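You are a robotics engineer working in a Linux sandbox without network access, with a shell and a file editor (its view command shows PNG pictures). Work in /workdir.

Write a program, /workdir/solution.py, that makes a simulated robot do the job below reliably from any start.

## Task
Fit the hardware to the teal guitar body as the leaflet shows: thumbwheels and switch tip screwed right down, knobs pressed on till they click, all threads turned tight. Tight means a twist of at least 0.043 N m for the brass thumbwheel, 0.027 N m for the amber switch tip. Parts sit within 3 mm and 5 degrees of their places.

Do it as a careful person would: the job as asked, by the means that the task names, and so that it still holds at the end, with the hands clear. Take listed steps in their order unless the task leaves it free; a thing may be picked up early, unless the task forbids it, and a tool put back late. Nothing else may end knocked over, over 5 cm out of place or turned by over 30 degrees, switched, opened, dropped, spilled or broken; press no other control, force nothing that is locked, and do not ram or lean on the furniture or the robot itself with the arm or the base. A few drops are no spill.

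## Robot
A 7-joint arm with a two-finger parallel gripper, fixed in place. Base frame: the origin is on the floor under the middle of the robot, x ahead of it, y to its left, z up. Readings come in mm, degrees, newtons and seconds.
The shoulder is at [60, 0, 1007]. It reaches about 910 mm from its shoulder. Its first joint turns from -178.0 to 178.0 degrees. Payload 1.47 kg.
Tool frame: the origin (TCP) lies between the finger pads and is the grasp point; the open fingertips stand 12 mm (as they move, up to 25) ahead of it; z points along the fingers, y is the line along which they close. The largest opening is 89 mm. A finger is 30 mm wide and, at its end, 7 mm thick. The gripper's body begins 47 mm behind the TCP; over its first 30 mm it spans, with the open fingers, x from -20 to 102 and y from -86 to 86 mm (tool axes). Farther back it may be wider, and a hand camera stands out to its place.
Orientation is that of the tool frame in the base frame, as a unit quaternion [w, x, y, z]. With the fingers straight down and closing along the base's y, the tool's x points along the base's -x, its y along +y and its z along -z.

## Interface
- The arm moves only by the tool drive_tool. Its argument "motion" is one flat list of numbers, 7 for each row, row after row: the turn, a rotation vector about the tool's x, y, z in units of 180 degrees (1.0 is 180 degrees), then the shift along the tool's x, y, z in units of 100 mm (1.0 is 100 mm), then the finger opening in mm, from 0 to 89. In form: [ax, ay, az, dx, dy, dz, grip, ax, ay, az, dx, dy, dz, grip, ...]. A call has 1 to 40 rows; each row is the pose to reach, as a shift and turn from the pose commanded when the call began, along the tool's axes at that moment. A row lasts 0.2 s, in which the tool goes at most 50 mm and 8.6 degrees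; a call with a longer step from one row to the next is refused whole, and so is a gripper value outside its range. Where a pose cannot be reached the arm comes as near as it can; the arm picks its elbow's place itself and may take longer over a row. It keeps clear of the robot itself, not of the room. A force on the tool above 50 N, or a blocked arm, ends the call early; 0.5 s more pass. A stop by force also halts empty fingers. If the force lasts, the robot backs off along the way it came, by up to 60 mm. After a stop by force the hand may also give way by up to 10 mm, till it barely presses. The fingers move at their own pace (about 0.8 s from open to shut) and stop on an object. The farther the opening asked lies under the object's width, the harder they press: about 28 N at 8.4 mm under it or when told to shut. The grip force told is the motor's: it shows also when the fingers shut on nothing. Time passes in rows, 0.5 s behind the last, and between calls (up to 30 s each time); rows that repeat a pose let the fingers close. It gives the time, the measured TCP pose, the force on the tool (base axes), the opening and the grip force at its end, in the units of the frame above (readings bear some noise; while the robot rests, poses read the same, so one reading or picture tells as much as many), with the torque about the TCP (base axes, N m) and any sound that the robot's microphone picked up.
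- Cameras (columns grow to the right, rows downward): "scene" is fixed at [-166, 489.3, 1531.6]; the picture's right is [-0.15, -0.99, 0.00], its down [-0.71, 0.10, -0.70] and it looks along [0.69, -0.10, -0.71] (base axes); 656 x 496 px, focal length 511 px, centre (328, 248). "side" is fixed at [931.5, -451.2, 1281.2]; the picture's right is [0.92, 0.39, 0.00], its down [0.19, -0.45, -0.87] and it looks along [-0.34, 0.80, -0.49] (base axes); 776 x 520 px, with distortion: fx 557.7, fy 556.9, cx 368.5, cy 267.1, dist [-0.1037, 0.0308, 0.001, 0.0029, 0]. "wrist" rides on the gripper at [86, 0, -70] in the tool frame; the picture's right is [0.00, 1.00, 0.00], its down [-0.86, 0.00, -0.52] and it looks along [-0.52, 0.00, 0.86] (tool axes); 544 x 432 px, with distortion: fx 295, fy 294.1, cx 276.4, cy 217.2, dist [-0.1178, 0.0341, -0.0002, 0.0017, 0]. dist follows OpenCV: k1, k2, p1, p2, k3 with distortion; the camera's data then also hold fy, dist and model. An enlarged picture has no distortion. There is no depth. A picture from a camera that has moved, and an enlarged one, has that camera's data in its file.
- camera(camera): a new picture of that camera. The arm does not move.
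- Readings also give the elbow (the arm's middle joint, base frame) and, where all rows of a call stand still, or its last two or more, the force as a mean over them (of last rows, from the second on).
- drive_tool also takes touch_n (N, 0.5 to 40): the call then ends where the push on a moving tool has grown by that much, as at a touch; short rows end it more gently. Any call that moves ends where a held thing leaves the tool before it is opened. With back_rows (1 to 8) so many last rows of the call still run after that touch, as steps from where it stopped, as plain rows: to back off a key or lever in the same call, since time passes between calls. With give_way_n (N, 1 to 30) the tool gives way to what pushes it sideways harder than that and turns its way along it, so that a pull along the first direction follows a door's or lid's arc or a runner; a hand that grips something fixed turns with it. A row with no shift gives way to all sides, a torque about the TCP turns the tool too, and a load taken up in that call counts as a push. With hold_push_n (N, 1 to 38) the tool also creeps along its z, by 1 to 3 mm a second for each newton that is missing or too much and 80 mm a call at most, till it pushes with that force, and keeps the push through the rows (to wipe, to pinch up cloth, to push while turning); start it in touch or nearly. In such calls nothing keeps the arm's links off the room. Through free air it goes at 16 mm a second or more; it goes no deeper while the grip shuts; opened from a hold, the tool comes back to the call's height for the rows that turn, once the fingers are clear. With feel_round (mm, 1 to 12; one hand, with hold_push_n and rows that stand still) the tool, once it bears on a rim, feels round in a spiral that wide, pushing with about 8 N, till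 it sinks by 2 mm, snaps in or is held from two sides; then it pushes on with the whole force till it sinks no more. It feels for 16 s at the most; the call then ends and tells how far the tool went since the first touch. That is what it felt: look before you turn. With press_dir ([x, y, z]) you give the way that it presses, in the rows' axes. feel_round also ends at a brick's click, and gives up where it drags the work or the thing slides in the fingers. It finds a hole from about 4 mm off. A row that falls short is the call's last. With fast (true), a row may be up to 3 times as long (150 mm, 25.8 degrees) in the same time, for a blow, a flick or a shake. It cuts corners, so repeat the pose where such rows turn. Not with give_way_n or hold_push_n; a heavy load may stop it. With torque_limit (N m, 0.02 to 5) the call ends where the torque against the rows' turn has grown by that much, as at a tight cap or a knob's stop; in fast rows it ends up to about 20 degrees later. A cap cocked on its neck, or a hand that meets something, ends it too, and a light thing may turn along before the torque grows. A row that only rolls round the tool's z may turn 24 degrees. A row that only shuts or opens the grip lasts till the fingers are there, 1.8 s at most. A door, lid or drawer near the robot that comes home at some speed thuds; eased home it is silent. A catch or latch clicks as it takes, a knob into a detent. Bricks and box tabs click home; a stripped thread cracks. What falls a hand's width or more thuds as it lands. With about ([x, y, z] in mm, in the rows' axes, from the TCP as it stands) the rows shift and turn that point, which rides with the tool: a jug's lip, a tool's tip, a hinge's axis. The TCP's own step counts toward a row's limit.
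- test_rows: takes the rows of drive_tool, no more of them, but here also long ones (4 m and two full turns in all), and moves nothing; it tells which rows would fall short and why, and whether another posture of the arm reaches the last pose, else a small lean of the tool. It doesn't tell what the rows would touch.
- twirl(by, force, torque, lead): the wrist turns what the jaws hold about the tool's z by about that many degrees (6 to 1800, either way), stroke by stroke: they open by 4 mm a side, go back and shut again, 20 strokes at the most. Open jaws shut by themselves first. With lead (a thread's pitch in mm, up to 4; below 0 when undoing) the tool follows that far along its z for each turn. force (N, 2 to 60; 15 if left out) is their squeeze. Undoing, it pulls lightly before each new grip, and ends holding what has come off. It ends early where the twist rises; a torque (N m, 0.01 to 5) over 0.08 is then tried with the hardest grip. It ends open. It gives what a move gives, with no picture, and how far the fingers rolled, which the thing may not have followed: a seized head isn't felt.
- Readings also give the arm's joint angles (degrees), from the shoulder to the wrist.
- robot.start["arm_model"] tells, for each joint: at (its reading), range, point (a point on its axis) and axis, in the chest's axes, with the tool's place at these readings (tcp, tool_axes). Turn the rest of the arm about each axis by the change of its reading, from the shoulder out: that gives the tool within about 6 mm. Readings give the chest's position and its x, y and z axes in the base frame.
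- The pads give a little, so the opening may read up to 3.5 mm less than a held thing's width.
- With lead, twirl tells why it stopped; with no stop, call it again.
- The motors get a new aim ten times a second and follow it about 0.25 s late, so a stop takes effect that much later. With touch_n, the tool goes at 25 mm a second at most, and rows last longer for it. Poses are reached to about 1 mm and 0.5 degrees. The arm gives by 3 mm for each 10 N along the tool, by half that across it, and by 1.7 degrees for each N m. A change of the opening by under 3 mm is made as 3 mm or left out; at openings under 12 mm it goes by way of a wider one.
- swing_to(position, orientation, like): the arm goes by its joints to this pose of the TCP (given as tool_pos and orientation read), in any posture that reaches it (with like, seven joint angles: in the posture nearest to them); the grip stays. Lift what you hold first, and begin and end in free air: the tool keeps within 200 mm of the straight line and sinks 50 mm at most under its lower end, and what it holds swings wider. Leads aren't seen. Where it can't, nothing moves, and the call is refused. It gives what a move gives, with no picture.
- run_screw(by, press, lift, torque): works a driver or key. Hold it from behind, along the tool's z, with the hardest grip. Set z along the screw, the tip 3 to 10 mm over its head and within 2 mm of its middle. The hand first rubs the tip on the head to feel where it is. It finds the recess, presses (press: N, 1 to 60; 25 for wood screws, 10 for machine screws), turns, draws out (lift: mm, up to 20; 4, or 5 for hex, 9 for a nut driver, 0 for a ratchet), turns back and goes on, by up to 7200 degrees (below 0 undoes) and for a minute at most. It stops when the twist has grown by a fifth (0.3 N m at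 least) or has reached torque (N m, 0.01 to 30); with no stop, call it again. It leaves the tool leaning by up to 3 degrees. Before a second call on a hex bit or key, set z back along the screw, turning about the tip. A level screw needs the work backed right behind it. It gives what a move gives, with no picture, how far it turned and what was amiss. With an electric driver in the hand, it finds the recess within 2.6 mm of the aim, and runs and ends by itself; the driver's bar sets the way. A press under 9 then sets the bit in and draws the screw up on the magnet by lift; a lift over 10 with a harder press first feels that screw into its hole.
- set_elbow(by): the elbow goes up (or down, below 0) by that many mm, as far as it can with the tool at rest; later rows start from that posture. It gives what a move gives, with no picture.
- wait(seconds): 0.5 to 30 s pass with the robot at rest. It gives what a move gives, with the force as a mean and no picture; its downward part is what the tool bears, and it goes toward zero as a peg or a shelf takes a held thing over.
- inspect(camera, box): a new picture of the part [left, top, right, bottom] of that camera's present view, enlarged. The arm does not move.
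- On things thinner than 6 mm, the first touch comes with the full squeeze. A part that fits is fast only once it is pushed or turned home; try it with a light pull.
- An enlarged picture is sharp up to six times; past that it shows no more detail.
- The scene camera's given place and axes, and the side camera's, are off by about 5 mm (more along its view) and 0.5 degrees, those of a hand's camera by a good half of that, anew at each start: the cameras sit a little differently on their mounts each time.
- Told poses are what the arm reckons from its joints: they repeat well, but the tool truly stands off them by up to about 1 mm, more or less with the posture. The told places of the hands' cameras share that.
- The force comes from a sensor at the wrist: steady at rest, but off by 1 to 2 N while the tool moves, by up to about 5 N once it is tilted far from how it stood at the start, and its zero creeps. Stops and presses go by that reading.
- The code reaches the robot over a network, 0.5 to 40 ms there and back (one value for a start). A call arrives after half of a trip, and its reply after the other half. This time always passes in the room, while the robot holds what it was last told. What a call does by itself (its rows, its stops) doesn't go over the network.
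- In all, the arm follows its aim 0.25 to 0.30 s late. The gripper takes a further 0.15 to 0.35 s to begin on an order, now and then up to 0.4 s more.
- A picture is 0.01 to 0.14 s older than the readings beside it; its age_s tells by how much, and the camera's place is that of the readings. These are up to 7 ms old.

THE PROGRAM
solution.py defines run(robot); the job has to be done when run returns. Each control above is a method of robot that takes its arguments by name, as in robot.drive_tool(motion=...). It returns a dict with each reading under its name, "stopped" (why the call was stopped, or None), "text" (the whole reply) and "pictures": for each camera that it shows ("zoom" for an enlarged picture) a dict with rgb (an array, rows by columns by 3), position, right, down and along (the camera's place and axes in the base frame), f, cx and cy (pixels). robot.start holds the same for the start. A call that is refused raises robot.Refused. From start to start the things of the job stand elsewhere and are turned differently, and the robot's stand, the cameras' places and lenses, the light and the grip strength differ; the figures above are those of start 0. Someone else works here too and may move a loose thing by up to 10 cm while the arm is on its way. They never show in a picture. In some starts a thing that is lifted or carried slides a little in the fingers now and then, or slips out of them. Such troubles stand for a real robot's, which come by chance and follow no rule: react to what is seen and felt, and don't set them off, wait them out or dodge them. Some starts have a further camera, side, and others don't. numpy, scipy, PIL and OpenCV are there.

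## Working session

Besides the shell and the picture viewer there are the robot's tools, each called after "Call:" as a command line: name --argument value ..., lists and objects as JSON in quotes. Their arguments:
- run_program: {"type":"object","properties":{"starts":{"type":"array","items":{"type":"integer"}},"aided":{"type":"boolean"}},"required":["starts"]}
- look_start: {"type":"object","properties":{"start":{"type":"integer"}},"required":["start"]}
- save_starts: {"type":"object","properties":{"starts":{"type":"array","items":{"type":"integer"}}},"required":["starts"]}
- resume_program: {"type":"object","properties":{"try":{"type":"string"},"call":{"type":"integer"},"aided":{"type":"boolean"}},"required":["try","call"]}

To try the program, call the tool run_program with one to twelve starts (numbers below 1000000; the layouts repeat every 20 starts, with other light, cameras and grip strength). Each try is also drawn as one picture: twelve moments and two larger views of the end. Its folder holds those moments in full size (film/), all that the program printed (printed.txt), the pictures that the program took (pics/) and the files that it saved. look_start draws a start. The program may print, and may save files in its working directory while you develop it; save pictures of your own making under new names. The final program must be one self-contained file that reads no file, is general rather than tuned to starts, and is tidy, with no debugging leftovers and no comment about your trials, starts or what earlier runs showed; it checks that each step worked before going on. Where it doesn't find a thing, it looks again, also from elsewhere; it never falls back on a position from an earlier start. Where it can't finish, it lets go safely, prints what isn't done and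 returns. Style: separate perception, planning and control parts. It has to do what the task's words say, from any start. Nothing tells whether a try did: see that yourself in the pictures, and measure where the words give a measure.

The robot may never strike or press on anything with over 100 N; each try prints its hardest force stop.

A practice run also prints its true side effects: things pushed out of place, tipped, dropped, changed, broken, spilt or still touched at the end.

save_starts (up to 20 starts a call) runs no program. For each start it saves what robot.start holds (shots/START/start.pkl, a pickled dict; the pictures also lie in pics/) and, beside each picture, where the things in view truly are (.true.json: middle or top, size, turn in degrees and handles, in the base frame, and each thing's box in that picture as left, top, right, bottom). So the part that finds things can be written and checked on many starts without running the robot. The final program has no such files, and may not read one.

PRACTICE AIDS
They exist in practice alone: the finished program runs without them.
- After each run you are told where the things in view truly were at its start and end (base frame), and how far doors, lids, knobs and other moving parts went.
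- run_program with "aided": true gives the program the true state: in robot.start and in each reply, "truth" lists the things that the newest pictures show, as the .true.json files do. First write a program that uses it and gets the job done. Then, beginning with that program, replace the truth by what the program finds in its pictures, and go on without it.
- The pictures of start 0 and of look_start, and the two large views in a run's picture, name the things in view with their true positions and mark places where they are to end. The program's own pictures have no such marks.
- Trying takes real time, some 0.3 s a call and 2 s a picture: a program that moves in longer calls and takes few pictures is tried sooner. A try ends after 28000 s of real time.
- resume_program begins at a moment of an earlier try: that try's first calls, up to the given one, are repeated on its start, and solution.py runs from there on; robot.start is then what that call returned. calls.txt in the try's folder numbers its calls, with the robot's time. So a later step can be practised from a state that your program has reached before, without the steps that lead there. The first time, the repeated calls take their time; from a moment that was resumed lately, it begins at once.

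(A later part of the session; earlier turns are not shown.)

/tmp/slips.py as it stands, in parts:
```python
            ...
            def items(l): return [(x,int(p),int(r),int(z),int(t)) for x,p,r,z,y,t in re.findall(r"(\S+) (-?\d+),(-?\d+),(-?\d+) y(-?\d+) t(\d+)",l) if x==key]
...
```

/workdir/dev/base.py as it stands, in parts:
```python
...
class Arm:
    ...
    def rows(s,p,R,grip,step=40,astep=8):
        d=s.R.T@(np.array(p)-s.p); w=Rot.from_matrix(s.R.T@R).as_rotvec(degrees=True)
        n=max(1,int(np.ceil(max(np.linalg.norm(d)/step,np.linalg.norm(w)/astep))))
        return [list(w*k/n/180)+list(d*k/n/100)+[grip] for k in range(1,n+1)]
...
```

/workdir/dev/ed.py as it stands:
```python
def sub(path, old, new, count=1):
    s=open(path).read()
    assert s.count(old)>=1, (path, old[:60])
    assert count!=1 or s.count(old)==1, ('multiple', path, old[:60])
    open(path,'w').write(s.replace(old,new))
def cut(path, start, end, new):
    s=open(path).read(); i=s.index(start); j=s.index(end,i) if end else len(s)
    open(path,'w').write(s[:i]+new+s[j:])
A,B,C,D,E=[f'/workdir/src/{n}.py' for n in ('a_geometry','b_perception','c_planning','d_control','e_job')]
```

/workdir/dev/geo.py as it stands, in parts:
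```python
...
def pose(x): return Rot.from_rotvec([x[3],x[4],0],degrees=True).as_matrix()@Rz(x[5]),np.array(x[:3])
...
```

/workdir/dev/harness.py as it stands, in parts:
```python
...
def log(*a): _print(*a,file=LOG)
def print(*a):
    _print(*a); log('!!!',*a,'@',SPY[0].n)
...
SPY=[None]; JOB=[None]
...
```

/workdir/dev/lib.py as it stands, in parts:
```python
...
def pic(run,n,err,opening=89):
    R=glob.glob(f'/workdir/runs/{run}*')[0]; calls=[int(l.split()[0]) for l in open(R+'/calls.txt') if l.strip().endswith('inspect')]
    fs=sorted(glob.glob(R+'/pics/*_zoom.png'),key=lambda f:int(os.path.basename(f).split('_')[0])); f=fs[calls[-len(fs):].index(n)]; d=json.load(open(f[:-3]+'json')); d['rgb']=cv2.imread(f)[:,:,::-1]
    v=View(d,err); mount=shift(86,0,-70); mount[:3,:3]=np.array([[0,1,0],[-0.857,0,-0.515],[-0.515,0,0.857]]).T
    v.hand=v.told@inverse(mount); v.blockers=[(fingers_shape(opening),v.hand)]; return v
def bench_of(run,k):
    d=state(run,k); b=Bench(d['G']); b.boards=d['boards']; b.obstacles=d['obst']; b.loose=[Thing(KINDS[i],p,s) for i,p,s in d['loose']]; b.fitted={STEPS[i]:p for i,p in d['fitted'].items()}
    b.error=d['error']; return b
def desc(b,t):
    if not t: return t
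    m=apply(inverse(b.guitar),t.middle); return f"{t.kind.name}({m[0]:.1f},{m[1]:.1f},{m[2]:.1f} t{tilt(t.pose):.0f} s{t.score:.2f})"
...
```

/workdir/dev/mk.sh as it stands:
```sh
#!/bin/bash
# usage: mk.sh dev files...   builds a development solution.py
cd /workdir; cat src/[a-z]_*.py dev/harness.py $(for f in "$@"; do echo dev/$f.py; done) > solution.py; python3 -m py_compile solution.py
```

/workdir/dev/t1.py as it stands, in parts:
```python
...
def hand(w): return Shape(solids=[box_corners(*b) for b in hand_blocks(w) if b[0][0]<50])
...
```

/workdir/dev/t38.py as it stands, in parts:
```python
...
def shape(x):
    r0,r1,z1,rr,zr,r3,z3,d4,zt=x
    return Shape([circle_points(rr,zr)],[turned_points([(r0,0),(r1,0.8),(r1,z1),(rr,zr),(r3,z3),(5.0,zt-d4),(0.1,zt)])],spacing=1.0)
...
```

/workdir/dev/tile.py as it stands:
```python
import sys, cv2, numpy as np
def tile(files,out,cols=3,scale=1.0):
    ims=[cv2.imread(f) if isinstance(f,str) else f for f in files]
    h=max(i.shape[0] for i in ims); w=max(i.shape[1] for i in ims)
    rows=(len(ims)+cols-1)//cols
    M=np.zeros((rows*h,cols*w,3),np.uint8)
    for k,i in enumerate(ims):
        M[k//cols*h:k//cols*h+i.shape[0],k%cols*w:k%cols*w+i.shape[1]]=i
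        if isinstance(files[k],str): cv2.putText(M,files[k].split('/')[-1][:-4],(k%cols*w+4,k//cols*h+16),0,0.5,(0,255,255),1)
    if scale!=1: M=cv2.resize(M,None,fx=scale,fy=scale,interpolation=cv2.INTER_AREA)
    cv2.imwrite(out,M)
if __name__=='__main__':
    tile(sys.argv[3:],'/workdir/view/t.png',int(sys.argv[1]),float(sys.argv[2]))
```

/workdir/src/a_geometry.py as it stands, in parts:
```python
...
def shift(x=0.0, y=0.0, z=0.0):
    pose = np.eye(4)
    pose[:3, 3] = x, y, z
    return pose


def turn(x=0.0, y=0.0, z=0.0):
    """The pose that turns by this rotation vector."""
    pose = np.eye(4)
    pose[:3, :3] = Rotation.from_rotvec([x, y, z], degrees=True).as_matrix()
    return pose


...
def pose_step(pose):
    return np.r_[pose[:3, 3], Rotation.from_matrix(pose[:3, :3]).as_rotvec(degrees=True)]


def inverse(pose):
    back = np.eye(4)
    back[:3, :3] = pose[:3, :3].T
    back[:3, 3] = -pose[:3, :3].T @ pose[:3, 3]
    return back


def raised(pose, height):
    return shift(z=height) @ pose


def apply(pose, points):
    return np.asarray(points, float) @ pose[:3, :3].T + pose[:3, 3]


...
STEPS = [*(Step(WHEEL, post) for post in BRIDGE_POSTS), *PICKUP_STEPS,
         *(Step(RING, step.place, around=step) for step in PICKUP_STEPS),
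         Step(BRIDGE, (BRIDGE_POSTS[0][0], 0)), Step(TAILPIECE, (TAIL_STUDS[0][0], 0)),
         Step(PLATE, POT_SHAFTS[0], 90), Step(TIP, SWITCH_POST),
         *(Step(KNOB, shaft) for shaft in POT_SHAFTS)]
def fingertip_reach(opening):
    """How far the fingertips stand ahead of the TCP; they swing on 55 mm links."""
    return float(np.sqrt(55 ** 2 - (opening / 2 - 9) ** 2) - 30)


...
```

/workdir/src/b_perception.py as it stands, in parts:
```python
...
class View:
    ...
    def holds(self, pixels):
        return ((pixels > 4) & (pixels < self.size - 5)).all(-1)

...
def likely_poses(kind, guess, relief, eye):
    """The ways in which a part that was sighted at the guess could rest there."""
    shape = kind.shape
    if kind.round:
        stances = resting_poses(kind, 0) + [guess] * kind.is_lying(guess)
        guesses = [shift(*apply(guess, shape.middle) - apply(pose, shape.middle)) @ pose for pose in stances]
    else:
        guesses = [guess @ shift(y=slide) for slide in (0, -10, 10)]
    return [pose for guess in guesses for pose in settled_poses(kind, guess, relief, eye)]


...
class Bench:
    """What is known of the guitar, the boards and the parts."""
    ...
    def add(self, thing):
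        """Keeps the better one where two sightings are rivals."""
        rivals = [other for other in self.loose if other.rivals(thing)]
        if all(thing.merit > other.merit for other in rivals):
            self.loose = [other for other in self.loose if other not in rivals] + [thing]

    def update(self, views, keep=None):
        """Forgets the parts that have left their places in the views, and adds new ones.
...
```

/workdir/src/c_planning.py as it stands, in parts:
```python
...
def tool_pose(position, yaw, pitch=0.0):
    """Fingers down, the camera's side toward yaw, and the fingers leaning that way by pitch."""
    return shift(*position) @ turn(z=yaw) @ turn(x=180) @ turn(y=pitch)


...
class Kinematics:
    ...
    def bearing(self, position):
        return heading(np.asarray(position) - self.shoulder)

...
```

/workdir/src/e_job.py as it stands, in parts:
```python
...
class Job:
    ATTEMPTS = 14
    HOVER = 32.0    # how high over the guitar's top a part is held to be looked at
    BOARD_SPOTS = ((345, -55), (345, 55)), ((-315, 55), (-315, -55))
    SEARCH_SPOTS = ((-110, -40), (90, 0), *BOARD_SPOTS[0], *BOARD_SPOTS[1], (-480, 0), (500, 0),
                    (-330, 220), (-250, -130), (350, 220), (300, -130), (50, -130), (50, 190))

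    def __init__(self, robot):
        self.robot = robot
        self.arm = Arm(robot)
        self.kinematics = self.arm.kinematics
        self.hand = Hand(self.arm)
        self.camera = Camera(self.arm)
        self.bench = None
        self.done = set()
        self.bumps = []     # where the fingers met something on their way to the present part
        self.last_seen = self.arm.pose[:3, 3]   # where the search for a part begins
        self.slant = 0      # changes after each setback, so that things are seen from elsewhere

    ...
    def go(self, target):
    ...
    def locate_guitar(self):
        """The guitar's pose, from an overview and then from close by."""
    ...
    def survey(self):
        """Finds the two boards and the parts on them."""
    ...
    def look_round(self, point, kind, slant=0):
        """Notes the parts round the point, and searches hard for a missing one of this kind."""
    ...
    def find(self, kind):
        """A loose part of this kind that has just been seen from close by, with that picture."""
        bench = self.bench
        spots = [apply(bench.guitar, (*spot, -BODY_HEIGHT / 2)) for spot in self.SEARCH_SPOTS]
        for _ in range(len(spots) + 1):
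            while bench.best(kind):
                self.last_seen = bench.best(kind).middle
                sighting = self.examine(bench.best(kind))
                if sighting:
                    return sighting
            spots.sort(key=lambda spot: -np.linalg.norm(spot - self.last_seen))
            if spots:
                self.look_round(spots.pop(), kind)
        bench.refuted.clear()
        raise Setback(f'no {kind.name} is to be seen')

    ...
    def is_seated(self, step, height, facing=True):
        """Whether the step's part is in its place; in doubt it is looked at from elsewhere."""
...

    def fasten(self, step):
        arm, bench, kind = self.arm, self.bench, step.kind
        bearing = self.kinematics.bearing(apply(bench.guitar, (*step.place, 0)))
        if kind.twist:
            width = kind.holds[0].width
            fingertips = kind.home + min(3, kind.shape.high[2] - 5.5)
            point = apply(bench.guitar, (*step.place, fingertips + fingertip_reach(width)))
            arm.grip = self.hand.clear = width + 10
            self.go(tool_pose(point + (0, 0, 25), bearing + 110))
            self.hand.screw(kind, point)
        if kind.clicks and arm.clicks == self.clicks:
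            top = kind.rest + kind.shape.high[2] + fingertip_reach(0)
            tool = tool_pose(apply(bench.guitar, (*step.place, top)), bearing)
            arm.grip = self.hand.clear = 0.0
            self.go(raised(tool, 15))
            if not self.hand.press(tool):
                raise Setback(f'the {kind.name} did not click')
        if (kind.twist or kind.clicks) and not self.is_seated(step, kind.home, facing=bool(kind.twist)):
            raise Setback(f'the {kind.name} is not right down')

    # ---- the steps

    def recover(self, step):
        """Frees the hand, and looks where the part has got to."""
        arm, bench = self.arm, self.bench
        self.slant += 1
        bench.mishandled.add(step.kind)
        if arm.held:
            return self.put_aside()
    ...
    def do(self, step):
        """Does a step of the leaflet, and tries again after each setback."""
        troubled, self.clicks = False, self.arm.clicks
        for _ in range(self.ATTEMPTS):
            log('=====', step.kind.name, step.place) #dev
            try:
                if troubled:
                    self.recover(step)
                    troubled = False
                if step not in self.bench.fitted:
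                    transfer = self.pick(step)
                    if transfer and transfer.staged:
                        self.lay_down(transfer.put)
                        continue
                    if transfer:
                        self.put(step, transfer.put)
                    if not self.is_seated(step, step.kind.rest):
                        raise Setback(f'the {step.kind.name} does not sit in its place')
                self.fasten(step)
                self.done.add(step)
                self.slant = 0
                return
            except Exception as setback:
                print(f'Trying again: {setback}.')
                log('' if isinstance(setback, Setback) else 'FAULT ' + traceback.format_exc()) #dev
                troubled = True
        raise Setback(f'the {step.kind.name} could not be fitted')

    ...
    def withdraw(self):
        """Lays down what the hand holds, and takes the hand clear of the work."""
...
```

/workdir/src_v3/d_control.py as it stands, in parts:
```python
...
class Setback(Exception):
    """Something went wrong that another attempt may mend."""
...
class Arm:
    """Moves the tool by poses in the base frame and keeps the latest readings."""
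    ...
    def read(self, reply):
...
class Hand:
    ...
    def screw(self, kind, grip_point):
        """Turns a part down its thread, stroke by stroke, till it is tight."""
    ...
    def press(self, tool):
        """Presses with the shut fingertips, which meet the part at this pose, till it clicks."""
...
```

```bash
cd /workdir && cat > dev/t51.py <<'EOF'
import glob,re,numpy as np,collections
D=collections.defaultdict(list)
for R in sorted(glob.glob('/workdir/runs/03[16]_*')+glob.glob('/workdir/runs/03[7-9]_*')+glob.glob('/workdir/runs/04*')):
    try: L=open(R+'/log.txt').read().split('\n')
    except Exception: continue
    k=None; n=0
    for l in L:
        if l.startswith('====='): k=l.split('(')[0][6:].strip(); n=0
        if l.startswith('REVIEW'): k='review'; n=0
        if l.startswith('check'):
            v=[float(x) for x in re.findall(r'-?\d+\.?\d*(?:e-?\d+)?',l)]
            if v[6]>0.45: D[k,min(n,1) if k!='review' else 0].append(v)
            n+=1
for k,v in D.items():
    v=np.array(v); print(k,len(v),'xy',np.round(np.percentile(np.hypot(v[:,0],v[:,1]),[50,90,100]),1),'z',np.round(np.percentile(v[:,2],[0,10,50,90,100]),1),'s',np.round(np.percentile(v[:,6],[0,10,50]),2))
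EOF
python3 dev/t51.py
```

```text
('thumbwheel', 0) 48 xy [0.1 0.2 0.3] z [-1.5 -1.1 -0.9 -0.7 -0.5] s [0.94 0.95 0.97]
('thumbwheel', 1) 48 xy [0.1 0.2 0.3] z [-0.3 -0.2 -0.   0.2  0.4] s [0.83 0.92 0.95]
('black pickup', 0) 24 xy [0.6 0.8 0.9] z [-2.1 -1.7 -1.1 -0.8 -0.8] s [0.83 0.84 0.88]
('gold pickup', 0) 23 xy [0.4 0.8 1.2] z [-2.7 -2.1 -1.4 -1.  -0.9] s [0.71 0.77 0.84]
('pickup ring', 0) 48 xy [0.7 1.2 1.5] z [0.5 0.6 0.8 1.1 1.3] s [0.98 0.99 0.99]
('bridge', 0) 24 xy [0.5 0.7 0.8] z [-0.8 -0.5  0.   1.3  1.7] s [0.7  0.73 0.79]
('tailpiece', 0) 23 xy [0.3 0.5 0.8] z [-1.8 -1.3 -0.8 -0.3  0.1] s [0.88 0.92 0.95]
('control plate', 0) 23 xy [0.4 0.6 0.9] z [-1.  -0.9 -0.5 -0.2 -0.2] s [0.91 0.95 0.98]
('switch tip', 0) 23 xy [0.3 0.4 0.7] z [-0.8 -0.5 -0.1  0.2  0.2] s [0.87 0.87 0.9 ]
('switch tip', 1) 23 xy [0.1 0.3 0.5] z [-0.8 -0.5 -0.   0.6  1.6] s [0.82 0.88 0.91]
('knob', 0) 47 xy [0.2 0.4 0.7] z [-0.9 -0.5  0.1  0.3  1. ] s [0.83 0.89 0.93]
('knob', 1) 47 xy [0.1 0.4 0.6] z [-0.1  0.2  0.7  1.6  2.5] s [0.78 0.84 0.91]
('review', 0) 138 xy [0.5 1.  1.4] z [-1.8 -1.2 -0.2  1.   1.6] s [0.66 0.82 0.95]
('gold pickup', 1) 1 xy [0.4 0.4 0.4] z [-1.4 -1.4 -1.4 -1.4 -1.4] s [0.87 0.87 0.87]
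```

```bash
cd /workdir && cat > /tmp/e.py <<'EOF'
exec(open('/workdir/dev/ed.py').read())
sub(B,'''        guesses = [guess @ shift(y=slide) for slide in (0, -10, 10)]
''','''        middle = apply(guess, shape.middle)
        guesses = [guess @ shift(y=slide) for slide in (0, -10, 10)]
        guesses += [shift(*middle) @ turn(z=yaw) @ shift(*-middle) @ guess for yaw in (-8, 8)]
''')
cut(E,'    def fasten(self, step):','    # ---- the steps','''    def screw_down(self, step):
        kind = step.kind
        width = kind.holds[0].width
        fingertips = kind.home + min(3, kind.shape.high[2] - 5.5)
        point = apply(self.bench.guitar, (*step.place, fingertips + fingertip_reach(width)))
        self.arm.grip = self.hand.clear = width + 10
        self.go(tool_pose(point + (0, 0, 25), self.kinematics.bearing(point) + 110))
        self.hand.screw(kind, point)
        if not self.is_seated(step, kind.home):
            raise Setback(f'the {kind.name} is not right down')

    def press_on(self, step):
        kind = step.kind
        point = apply(self.bench.guitar, (*step.place, kind.rest + kind.shape.high[2] + fingertip_reach(0)))
        tool = tool_pose(point, self.kinematics.bearing(point))
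        self.arm.grip = self.hand.clear = 0.0
        self.go(raised(tool, 15))
        if not self.hand.press(tool):
            raise Setback(f'the {kind.name} did not click')
        if not self.is_seated(step, kind.rest, facing=False):
            raise Setback(f'the {kind.name} has left its shaft')

''')
sub(E,'''        troubled, self.clicks = False, self.arm.clicks
''','''        troubled, clicks = False, self.arm.clicks
''')
sub(E,'''                self.fasten(step)
                self.done.add(step)
                self.slant = 0
''','''                if step.kind.twist:
                    self.screw_down(step)
                if step.kind.clicks and self.arm.clicks == clicks:
                    self.press_on(step)
                self.done.add(step)
                self.slant, self.last_seen = 0, None
''')
sub(E,'''        self.last_seen = self.arm.pose[:3, 3]   # where the search for a part begins
''','''        self.last_seen = None   # where the search for the present part begins, if not at the boards
''')
sub(E,'''    SEARCH_SPOTS = ((-110, -40), (90, 0), *BOARD_SPOTS[0], *BOARD_SPOTS[1], (-480, 0), (500, 0),
                    (-330, 220), (-250, -130), (350, 220), (300, -130), (50, -130), (50, 190))
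''','''    SEARCH_SPOTS = (*BOARD_SPOTS[0], *BOARD_SPOTS[1], (-250, -130), (-480, 0), (-330, 220), (-110, -40),
                    (50, 190), (90, 0), (50, -130), (300, -130), (500, 0), (350, 220))
''')
sub(E,'''            spots.sort(key=lambda spot: -np.linalg.norm(spot - self.last_seen))
            if spots:
                self.look_round(spots.pop(), kind)
''','''            if self.last_seen is not None:
                spots.sort(key=lambda spot: np.linalg.norm(spot - self.last_seen))
            if spots:
                self.look_round(spots.pop(0), kind)
''')
EOF
python3 /tmp/e.py; python3 - <<'EOF'
exec(open('/workdir/dev/lib.py').read())
R='036_start83'; b=bench_of(R,0); b.loose=[]; t0=time.time()
b.update([pic(R,n,b.error) for n in (12,14)]); print([desc(b,t) for t in b.loose],time.time()-t0)
EOF
python3 - <<'EOF'
import glob,re
for R in sorted(glob.glob('/workdir/runs/0*')):
    try: L=open(R+'/log.txt').read().split('\n')
    except Exception: continue
    if any('INJECT' in l for l in L): continue
    k=None; calls=[]
    for i,l in enumerate(L):
        if l.startswith('====='): k=l.split('(')[0][6:].strip()
        if re.match(r'\s+\[\d+\]',l): calls.append(l)
        if l.startswith('!!!') and ('slipped' in l or 'does not sit in the fingers' in l):
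            f=lambda c:re.search(r'p\[[^\]]*\]',c).group(0)
            nxt=[x for x in L[i:i+200] if x.startswith('examine')][:1]
            print(R[-11:],k,'SLIP' if 'slipped' in l else 'SIT',f(calls[-2]),calls[-1].split()[2],f(calls[-1]),calls[-1][calls[-1].rfind('q['):].split(']',1)[1][:60],'|',nxt and nxt[0].split(') ',1)[-1][:50])
EOF
```

```text
['pickup ring(283.0,-86.9,-30.2 t0 s0.84)', 'pickup ring(411.8,-119.8,-31.7 t7 s0.89)', 'black pickup(285.8,106.8,-20.9 t0 s0.71)', 'gold pickup(409.8,106.0,-20.8 t0 s0.69)'] 24.345989227294922
/019_start4 gold pickup SLIP p[534.4,-486.8,798.1] 13r p[519.9,-417.9,834.1]  ['stopped in row 4: the held thing left the tool'] | pickug(383.6,129.2,-24.7 t9 s0.93)
021_start41 pickup ring SLIP p[323.8,-398.4,785.9] 17r p[419.8,1.6,838.8]  ['stopped in row 17: the held thing left the tool'] | ring(305.1,-102.3,-30.2 t0 s0.99)
021_start41 pickup ring SLIP p[340.4,-308.2,772.6] 3r p[340.2,-307.7,786.7]   | ring(304.7,-102.3,-30.2 t0 s0.94)
021_start45 tailpiece SLIP p[282.4,521.8,789.2] 17r p[287.1,514.7,840.2]  ['stopped in row 4: the held thing left the tool'] | tailp(-323.5,87.5,-27.8 t0 s0.84)
021_start45 control plate SLIP p[159.1,375.5,792.7] 28r p[211.4,341.3,837.4]  ['stopped in row 9: the held thing left the tool'] | plate(-254.7,-89.6,-28.1 t11 s1.00)
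021_start46 control plate SLIP p[235.9,440.7,792.2] 28r p[332.3,344.5,836.6]  ['stopped in row 18: the held thing left the tool'] | plate(-180.8,-81.3,1.3 t0 s0.97)
021_start46 switch tip SLIP p[406.6,228.6,836.3] 4r p[406.8,228.3,982.1]  ['heard: thud', 'stopped in row 4: the held thing left the  | None
023_start47 bridge SLIP p[261.8,564.9,775.2] 4r p[262.3,565.0,783.4]  ['stopped in row 4: the held thing left the tool'] | bridg(-321.4,52.6,-27.0 t0 s0.76)
023_start47 bridge SLIP p[261.1,564.3,791.5] 16r p[347.8,462.2,819.1]  ['stopped in row 7: the held thing left the tool'] | bridg(-244.8,44.4,-27.0 t0 s0.64)
031_start62 control plate SLIP p[213.1,364.9,837.3] 4r p[204.3,373.8,826.8]  ['stopped in row 4: the held thing left the tool'] | tip(-247.4,-8.7,-27.6 t89 s0.91)
031_start63 bridge SLIP p[218.6,518.0,790.2] 14r p[302.7,429.8,818.4]  ['stopped in row 6: the held thing left the tool'] | bridg(-254.1,39.9,-27.0 t0 s0.76)
031_start72 knob SLIP p[373.6,414.2,782.5] 5r p[374.0,413.9,791.7]  ['stopped in row 5: the held thing left the tool'] | knob(-305.0,-68.5,-24.3 t0 s0.97)
031_start73 tailpiece SLIP p[534.2,316.3,791.5] 15r p[462.8,179.4,822.3]  ['stopped in row 8: the held thing left the tool'] | None
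036_start80 pickup ring SLIP p[537.3,480.0,807.5] 4r p[537.4,479.7,814.6]  ['stopped in row 4: the held thing left the tool'] | ring(-60.8,104.0,3.7 t0 s0.99)
036_start81 gold pickup SLIP p[533.1,-354.1,799.9] 13r p[418.9,-84.5,850.9]  ['stopped in row 13: the held thing left the tool'] | pickug(92.3,-8.2,11.1 t2 s0.96)
```

```bash
cd /workdir && cat > dev/f3.py <<'EOF'

# ---------------- fault injection: chosen steps only, each part let go several times on its way
import random
_travel=Arm.travel; DROPS={}; CUR=[None]; TIMES=3; WHICH=(9,10,11)
_do2=Job.do
def _do3(self,step):
    CUR[0]=step
    try: _do2(self,step)
    except Setback as e: print('GAVE UP',e); self.withdraw()
Job.do=_do3
def _work(self):
    self.bench=Bench(self.locate_guitar()); self.survey()
    for k in WHICH: self.do(STEPS[k])
    self.done=set(STEPS)
Job.work=_work
def _faulty(self,rows):
    if not self.held or DROPS.get(CUR[0],0)>=TIMES or len(rows)<5: return _travel(self,rows)
    DROPS[CUR[0]]=DROPS.get(CUR[0],0)+1; rnd=random.Random(int(self.pose[0,3]*977+self.joints[6]*31)); k=rnd.randint(1,len(rows)); rows=(rows+rows[-1:]*4)[:min(k+3,40)]
    wide=min(89,self.held.width+14); steps=[pose_step(inverse(self.aim)@p) for p in rows]
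    motion=[float(n) for i,s in enumerate(steps) for n in (*s[3:]/180,*s[:3]/100,self.grip if i<k else wide)]
    log('INJECT',self.held.kind.name,k,len(rows))
    self.read(self.robot.drive_tool(motion=motion)); self.aim=self.pose; self.grip=self.clear=wide; self.held=None
    JOB[0].hand.clear=wide
    raise Setback('inj')
Arm.travel=_faulty
_p2=print
def print(*a):
    if 'inj' in str(a[0]): log('!!!',*a,'@',SPY[0].n)
    else: _p2(*a)
EOF
dev/mk.sh f3
```

```text
(no output)
```

Call:
run_program --starts '[100,101,102,103,104,105,106,107]' --aided true

```text
start 100: the program ran to its end; ended at 525 s after 290 calls; force stops 0; side effects: none; picture: runs/037_start100/film.png
truly, at the start (base frame, mm): teal guitar body middle [515.0, 356.0, 773.0], turned -46.0 degrees; black bridge pickup middle [733.0, 184.0, 761.0], turned 58.0 degrees; cream pickup ring middle [680.0, 101.0, 752.0], turned 85.0 degrees; gold neck pickup middle [876.0, 144.0, 761.0], turned -145.0 degrees; cream pickup ring middle [804.0, 65.0, 752.0], turned -177.0 degrees; six-saddle bridge middle [323.0, 621.0, 755.0], turned 48.0 degrees; black tailpiece middle [354.0, 655.0, 754.0], turned 48.0 degrees; white control plate middle [225.0, 513.0, 757.0], turned -42.0 degrees; brass thumbwheel middle [264.0, 615.0, 757.0], turned -42.0 degrees; black dome knob middle [221.0, 590.0, 757.0], turned -42.0 degrees; brass thumbwheel middle [323.0, 562.0, 757.0], turned -42.0 degrees; black dome knob middle [262.0, 553.0, 757.0], turned -42.0 degrees; amber switch tip middle [302.0, 516.0, 757.0], turned -42.0 degrees; hardware board middle [286.0, 580.0, 750.0], turned -42.0 degrees
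truly, at the end (base frame, mm): teal guitar body middle [515.0, 355.0, 773.0], turned -46.0 degrees; black bridge pickup middle [733.0, 184.0, 761.0], turned 58.0 degrees; cream pickup ring middle [680.0, 101.0, 752.0], turned 85.0 degrees; gold neck pickup middle [876.0, 144.0, 761.0], turned -145.0 degrees; cream pickup ring middle [804.0, 65.0, 752.0], turned -177.0 degrees; six-saddle bridge middle [323.0, 621.0, 755.0], turned 48.0 degrees; black tailpiece middle [354.0, 655.0, 754.0], turned 48.0 degrees; white control plate middle [225.0, 513.0, 757.0], turned -42.0 degrees; brass thumbwheel middle [264.0, 615.0, 757.0], turned -42.0 degrees; black dome knob middle [339.0, 386.0, 795.0], turned -21.0 degrees; brass thumbwheel middle [323.0, 562.0, 757.0], turned -42.0 degrees; black dome knob middle [374.0, 350.0, 795.0], turned -79.0 degrees; amber switch tip middle [409.0, 314.0, 799.0], turned 20.0 degrees; hardware board middle [286.0, 580.0, 750.0], turned -42.0 degrees
All the hardware is fitted.

start 101: the program ran to its end; ended at 588 s after 321 calls; force stops 0; side effects: none; picture: runs/037_start101/film.png
truly, at the start (base frame, mm): teal guitar body middle [433.0, -12.0, 773.0], turned -88.0 degrees; black bridge pickup middle [514.0, -278.0, 761.0], turned -70.0 degrees; cream pickup ring middle [341.0, -308.0, 752.0], turned -81.0 degrees; gold neck pickup middle [536.0, -355.0, 761.0], turned -115.0 degrees; cream pickup ring middle [324.0, -400.0, 752.0], turned -170.0 degrees; six-saddle bridge middle [481.0, 311.0, 755.0], turned -5.0 degrees; black tailpiece middle [527.0, 307.0, 754.0], turned -5.0 degrees; white control plate middle [335.0, 323.0, 757.0], turned -95.0 degrees; brass thumbwheel middle [441.0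, 354.0, 757.0], turned -95.0 degrees; black dome knob middle [394.0, 355.0, 757.0], turned -118.0 degrees; brass thumbwheel middle [434.0, 275.0, 757.0], turned -95.0 degrees; black dome knob middle [389.0, 319.0, 757.0], turned -95.0 degrees; amber switch tip middle [394.0, 245.0, 754.0], turned -85.0 degrees; hardware board middle [425.0, 315.0, 750.0], turned -95.0 degrees
truly, at the end (base frame, mm): teal guitar body middle [431.0, -11.0, 773.0], turned -88.0 degrees; black bridge pickup middle [514.0, -278.0, 761.0], turned -70.0 degrees; cream pickup ring middle [341.0, -308.0, 752.0], turned -81.0 degrees; gold neck pickup middle [536.0, -355.0, 761.0], turned -115.0 degrees; cream pickup ring middle [324.0, -400.0, 752.0], turned -170.0 degrees; six-saddle bridge middle [481.0, 311.0, 755.0], turned -5.0 degrees; black tailpiece middle [527.0, 307.0, 754.0], turned -5.0 degrees; white control plate middle [335.0, 323.0, 757.0], turned -95.0 degrees; brass thumbwheel middle [441.0, 354.0, 757.0], turned -95.0 degrees; black dome knob middle [322.0, 129.0, 795.0], turned -177.0 degrees; brass thumbwheel middle [434.0, 275.0, 757.0], turned -95.0 degrees; black dome knob middle [323.0, 79.0, 795.0], turned -141.0 degrees; amber switch tip middle [325.0, 30.0, 799.0], turned -62.0 degrees; hardware board middle [425.0, 315.0, 750.0], turned -95.0 degrees
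All the hardware is fitted.

start 102: the program ran to its end; ended at 1095 s after 552 calls; force stops 1, the hardest at 50 N; side effects: none; picture: runs/037_start102/film.png
truly, at the start (base frame, mm): teal guitar body middle [343.0, 389.0, 773.0], turned -42.0 degrees; black bridge pickup middle [557.0, 230.0, 761.0], turned -51.0 degrees; cream pickup ring middle [506.0, 144.0, 752.0], turned -42.0 degrees; gold neck pickup middle [716.0, 179.0, 758.0], turned -32.0 degrees; cream pickup ring middle [602.0, 112.0, 752.0], turned 35.0 degrees; six-saddle bridge middle [160.0, 669.0, 755.0], turned 45.0 degrees; black tailpiece middle [192.0, 701.0, 754.0], turned 45.0 degrees; white control plate middle [56.0, 566.0, 757.0], turned -45.0 degrees; brass thumbwheel middle [100.0, 666.0, 757.0], turned -45.0 degrees; black dome knob middle [56.0, 643.0, 757.0], turned -45.0 degrees; brass thumbwheel middle [157.0, 610.0, 757.0], turned -45.0 degrees; black dome knob middle [95.0, 604.0, 757.0], turned -45.0 degrees; amber switch tip middle [142.0, 557.0, 754.0], turned 94.0 degrees; pickup board middle [576.0, 162.0, 744.0], turned -42.0 degrees
truly, at the end (base frame, mm): teal guitar body middle [360.0, 375.0, 773.0], turned -42.0 degrees; black bridge pickup middle [557.0, 230.0, 761.0], turned -51.0 degrees; cream pickup ring middle [506.0, 144.0, 752.0], turned -42.0 degrees; gold neck pickup middle [716.0, 179.0, 758.0], turned -32.0 degrees; cream pickup ring middle [602.0, 112.0, 752.0], turned 35.0 degrees; six-saddle bridge middle [160.0, 669.0, 755.0], turned 45.0 degrees; black tailpiece middle [192.0, 702.0, 754.0], turned 45.0 degrees; white control plate middle [56.0, 566.0, 757.0], turned -45.0 degrees; brass thumbwheel middle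 [100.0, 666.0, 757.0], turned -45.0 degrees; black dome knob middle [182.0, 392.0, 795.0], turned 147.0 degrees; brass thumbwheel middle [157.0, 610.0, 757.0], turned -45.0 degrees; black dome knob middle [220.0, 359.0, 795.0], turned 134.0 degrees; amber switch tip middle [257.0, 326.0, 799.0], turned -144.0 degrees; hardware board middle [120.0, 629.0, 750.0], turned -45.0 degrees
Trying again: the fingers cannot get at the switch tip.
Trying again: the arm did not get where it was sent.
Trying again: the arm did not get where it was sent.
Trying again: the knob does not sit in its place.
Trying again: the knob does not sit in its place.
All the hardware is fitted.

start 103: the program ran to its end; ended at 534 s after 283 calls; force stops 0; side effects: none; picture: runs/037_start103/film.png
truly, at the start (base frame, mm): teal guitar body middle [428.0, 258.0, 773.0], turned -45.0 degrees; black bridge pickup middle [696.0, 140.0, 761.0], turned -86.0 degrees; cream pickup ring middle [556.0, 5.0, 752.0], turned 105.0 degrees; gold neck pickup middle [783.0, 52.0, 761.0], turned -17.0 degrees; cream pickup ring middle [624.0, -109.0, 751.0], turned 154.0 degrees; six-saddle bridge middle [217.0, 519.0, 755.0], turned 43.0 degrees; black tailpiece middle [237.0, 573.0, 754.0], turned 70.0 degrees; white control plate middle [111.0, 419.0, 757.0], turned -47.0 degrees; brass thumbwheel middle [158.0, 518.0, 757.0], turned -47.0 degrees; black dome knob middle [112.0, 496.0, 757.0], turned -47.0 degrees; brass thumbwheel middle [213.0, 459.0, 757.0], turned -47.0 degrees; black dome knob middle [160.0, 439.0, 757.0], turned 71.0 degrees; amber switch tip middle [188.0, 416.0, 757.0], turned -47.0 degrees; guitar hardware leaflet middle [693.0, 463.0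, 873.0], turned -54.0 degrees
truly, at the end (base frame, mm): teal guitar body middle [428.0, 258.0, 773.0], turned -45.0 degrees; black bridge pickup middle [696.0, 140.0, 761.0], turned -86.0 degrees; cream pickup ring middle [556.0, 5.0, 752.0], turned 105.0 degrees; gold neck pickup middle [783.0, 52.0, 761.0], turned -17.0 degrees; cream pickup ring middle [624.0, -109.0, 751.0], turned 154.0 degrees; six-saddle bridge middle [217.0, 519.0, 755.0], turned 43.0 degrees; black tailpiece middle [237.0, 573.0, 754.0], turned 70.0 degrees; white control plate middle [111.0, 419.0, 757.0], turned -47.0 degrees; brass thumbwheel middle [158.0, 518.0, 757.0], turned -47.0 degrees; black dome knob middle [252.0, 286.0, 795.0], turned 18.0 degrees; brass thumbwheel middle [213.0, 459.0, 757.0], turned -47.0 degrees; black dome knob middle [287.0, 250.0, 795.0], turned 111.0 degrees; amber switch tip middle [322.0, 215.0, 799.0], turned -99.0 degrees; hardware board middle [176.0, 480.0, 750.0], turned -47.0 degrees
All the hardware is fitted.

start 104: the program ran to its end; ended at 772 s after 398 calls; force stops 0; side effects: none; picture: runs/037_start104/film.png
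truly, at the start (base frame, mm): teal guitar body middle [421.0, -123.0, 773.0], turned -88.0 degrees; black bridge pickup middle [490.0, -410.0, 761.0], turned -90.0 degrees; cream pickup ring middle [370.0, -410.0, 752.0], turned -90.0 degrees; gold neck pickup middle [536.0, -487.0, 761.0], turned 63.0 degrees; cream pickup ring middle [311.0, -531.0, 750.0], turned -47.0 degrees; six-saddle bridge middle [478.0, 219.0, 755.0], turned 3.0 degrees; black tailpiece middle [524.0, 222.0, 754.0], turned 3.0 degrees; white control plate middle [332.0, 212.0, 757.0], turned -87.0 degrees; brass thumbwheel middle [432.0, 257.0, 757.0], turned -87.0 degrees; black dome knob middle [383.0, 269.0, 757.0], turned -87.0 degrees; brass thumbwheel middle [436.0, 177.0, 757.0], turned -87.0 degrees; black dome knob middle [386.0, 215.0, 757.0], turned -87.0 degrees; amber switch tip middle [389.0, 160.0, 757.0], turned -87.0 degrees; hardware board middle [422.0, 216.0, 750.0], turned -87.0 degrees
truly, at the end (base frame, mm): teal guitar body middle [421.0, -124.0, 773.0], turned -88.0 degrees; black bridge pickup middle [490.0, -410.0, 761.0], turned -90.0 degrees; cream pickup ring middle [370.0, -410.0, 752.0], turned -90.0 degrees; gold neck pickup middle [536.0, -487.0, 761.0], turned 63.0 degrees; cream pickup ring middle [311.0, -531.0, 750.0], turned -47.0 degrees; six-saddle bridge middle [478.0, 219.0, 755.0], turned 3.0 degrees; black tailpiece middle [524.0, 222.0, 754.0], turned 3.0 degrees; white control plate middle [332.0, 212.0, 757.0], turned -87.0 degrees; brass thumbwheel middle [432.0, 257.0, 757.0], turned -87.0 degrees; black dome knob middle [314.0, -33.0, 795.0], turned -126.0 degrees; brass thumbwheel middle [436.0, 177.0, 757.0], turned -87.0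 degrees; black dome knob middle [312.0, 17.0, 795.0], turned 70.0 degrees; amber switch tip middle [315.0, -83.0, 799.0], turned -144.0 degrees; hardware board middle [422.0, 216.0, 750.0], turned -87.0 degrees
Trying again: the knob does not sit in its place.
Trying again: the fingers cannot get at the knob.
All the hardware is fitted.

start 105: the program ran to its end; ended at 540 s after 283 calls; force stops 0; side effects: none; picture: runs/037_start105/film.png
truly, at the start (base frame, mm): teal guitar body middle [463.0, 223.0, 773.0], turned -45.0 degrees; black bridge pickup middle [759.0, 64.0, 761.0], turned -139.0 degrees; cream pickup ring middle [576.0, -39.0, 752.0], turned -27.0 degrees; gold neck pickup middle [820.0, 11.0, 761.0], turned -32.0 degrees; cream pickup ring middle [736.0, -51.0, 752.0], turned -22.0 degrees; six-saddle bridge middle [253.0, 487.0, 755.0], turned 50.0 degrees; black tailpiece middle [282.0, 522.0, 754.0], turned 50.0 degrees; white control plate middle [159.0, 375.0, 757.0], turned -40.0 degrees; brass thumbwheel middle [194.0, 479.0, 757.0], turned -40.0 degrees; black dome knob middle [151.0, 452.0, 757.0], turned -40.0 degrees; brass thumbwheel middle [255.0, 428.0, 757.0], turned -40.0 degrees; black dome knob middle [194.0, 417.0, 757.0], turned -40.0 degrees; amber switch tip middle [237.0, 371.0, 754.0], turned -124.0 degrees; hardware board middle [217.0, 444.0, 750.0], turned -40.0 degrees
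truly, at the end (base frame, mm): teal guitar body middle [463.0, 222.0, 773.0], turned -45.0 degrees; black bridge pickup middle [759.0, 64.0, 761.0], turned -139.0 degrees; cream pickup ring middle [576.0, -39.0, 752.0], turned -27.0 degrees; gold neck pickup middle [820.0, 11.0, 761.0], turned -32.0 degrees; cream pickup ring middle [736.0, -51.0, 752.0], turned -22.0 degrees; six-saddle bridge middle [253.0, 487.0, 755.0], turned 50.0 degrees; black tailpiece middle [282.0, 522.0, 754.0], turned 50.0 degrees; white control plate middle [159.0, 375.0, 757.0], turned -40.0 degrees; brass thumbwheel middle [194.0, 479.0, 757.0], turned -40.0 degrees; black dome knob middle [322.0, 214.0, 795.0], turned 19.0 degrees; brass thumbwheel middle [255.0, 428.0, 757.0], turned -40.0 degrees; black dome knob middle [287.0, 250.0, 795.0], turned -69.0 degrees; amber switch tip middle [357.0, 179.0, 799.0], turned 21.0 degrees; hardware board middle [217.0, 444.0, 750.0], turned -40.0 degrees
All the hardware is fitted.

start 106: the program ran to its end; ended at 482 s after 271 calls; force stops 0; side effects: none; picture: runs/037_start106/film.png
truly, at the start (base frame, mm): teal guitar body middle [528.0, 284.0, 773.0], turned -44.0 degrees; black bridge pickup middle [758.0, 135.0, 761.0], turned -135.0 degrees; cream pickup ring middle [695.0, 50.0, 752.0], turned -47.0 degrees; gold neck pickup middle [837.0, 74.0, 761.0], turned -47.0 degrees; cream pickup ring middle [750.0, -8.0, 752.0], turned -47.0 degrees; six-saddle bridge middle [327.0, 555.0, 755.0], turned 51.0 degrees; black tailpiece middle [400.0, 505.0, 752.0], turned 132.0 degrees; white control plate middle [236.0, 441.0, 757.0], turned -39.0 degrees; brass thumbwheel middle [268.0, 545.0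, 757.0], turned -39.0 degrees; black dome knob middle [227.0, 517.0, 757.0], turned -39.0 degrees; brass thumbwheel middle [331.0, 495.0, 757.0], turned -39.0 degrees; black dome knob middle [270.0, 483.0, 757.0], turned -39.0 degrees; amber switch tip middle [336.0, 445.0, 754.0], turned -125.0 degrees; hardware board middle [292.0, 511.0, 750.0], turned -39.0 degrees
truly, at the end (base frame, mm): teal guitar body middle [528.0, 284.0, 773.0], turned -44.0 degrees; black bridge pickup middle [758.0, 135.0, 761.0], turned -135.0 degrees; cream pickup ring middle [695.0, 50.0, 752.0], turned -47.0 degrees; gold neck pickup middle [837.0, 74.0, 761.0], turned -47.0 degrees; cream pickup ring middle [750.0, -8.0, 752.0], turned -47.0 degrees; six-saddle bridge middle [327.0, 555.0, 755.0], turned 51.0 degrees; black tailpiece middle [400.0, 505.0, 752.0], turned 132.0 degrees; white control plate middle [236.0, 441.0, 757.0], turned -39.0 degrees; brass thumbwheel middle [268.0, 545.0, 757.0], turned -39.0 degrees; black dome knob middle [387.0, 274.0, 795.0], turned 16.0 degrees; brass thumbwheel middle [331.0, 495.0, 757.0], turned -39.0 degrees; black dome knob middle [352.0, 309.0, 795.0], turned -56.0 degrees; amber switch tip middle [423.0, 239.0, 799.0], turned 58.0 degrees; hardware board middle [292.0, 511.0, 750.0], turned -39.0 degrees
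All the hardware is fitted.

start 107: the program ran to its end; ended at 501 s after 287 calls; force stops 0; side effects: none; picture: runs/037_start107/film.png
truly, at the start (base frame, mm): teal guitar body middle [463.0, 293.0, 773.0], turned -45.0 degrees; black bridge pickup middle [742.0, 167.0, 761.0], turned -98.0 degrees; cream pickup ring middle [622.0, 42.0, 752.0], turned -45.0 degrees; gold neck pickup middle [786.0, 81.0, 761.0], turned 139.0 degrees; cream pickup ring middle [676.0, -47.0, 752.0], turned -168.0 degrees; six-saddle bridge middle [259.0, 566.0, 755.0], turned 52.0 degrees; black tailpiece middle [287.0, 602.0, 754.0], turned 52.0 degrees; white control plate middle [170.0, 450.0, 757.0], turned -38.0 degrees; brass thumbwheel middle [201.0, 555.0, 757.0], turned -38.0 degrees; black dome knob middle [159.0, 526.0, 757.0], turned -38.0 degrees; brass thumbwheel middle [264.0, 506.0, 757.0], turned -38.0 degrees; black dome knob middle [203.0, 493.0, 757.0], turned -38.0 degrees; amber switch tip middle [246.0, 459.0, 757.0], turned -38.0 degrees
truly, at the end (base frame, mm): teal guitar body middle [463.0, 293.0, 773.0], turned -45.0 degrees; black bridge pickup middle [742.0, 167.0, 761.0], turned -98.0 degrees; cream pickup ring middle [622.0, 42.0, 752.0], turned -45.0 degrees; gold neck pickup middle [786.0, 81.0, 761.0], turned 139.0 degrees; cream pickup ring middle [676.0, -47.0, 752.0], turned -168.0 degrees; six-saddle bridge middle [259.0, 566.0, 755.0], turned 52.0 degrees; black tailpiece middle [287.0, 602.0, 754.0], turned 52.0 degrees; white control plate middle [170.0, 450.0, 757.0], turned -38.0 degrees; brass thumbwheel middle [201.0, 555.0, 757.0], turned -38.0 degrees; black dome knob middle [322.0,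 285.0, 795.0], turned -54.0 degrees; brass thumbwheel middle [264.0, 506.0, 757.0], turned -38.0 degrees; black dome knob middle [287.0, 321.0, 795.0], turned 26.0 degrees; amber switch tip middle [357.0, 250.0, 799.0], turned -68.0 degrees; hardware board middle [225.0, 521.0, 750.0], turned -38.0 degrees
All the hardware is fitted.
```

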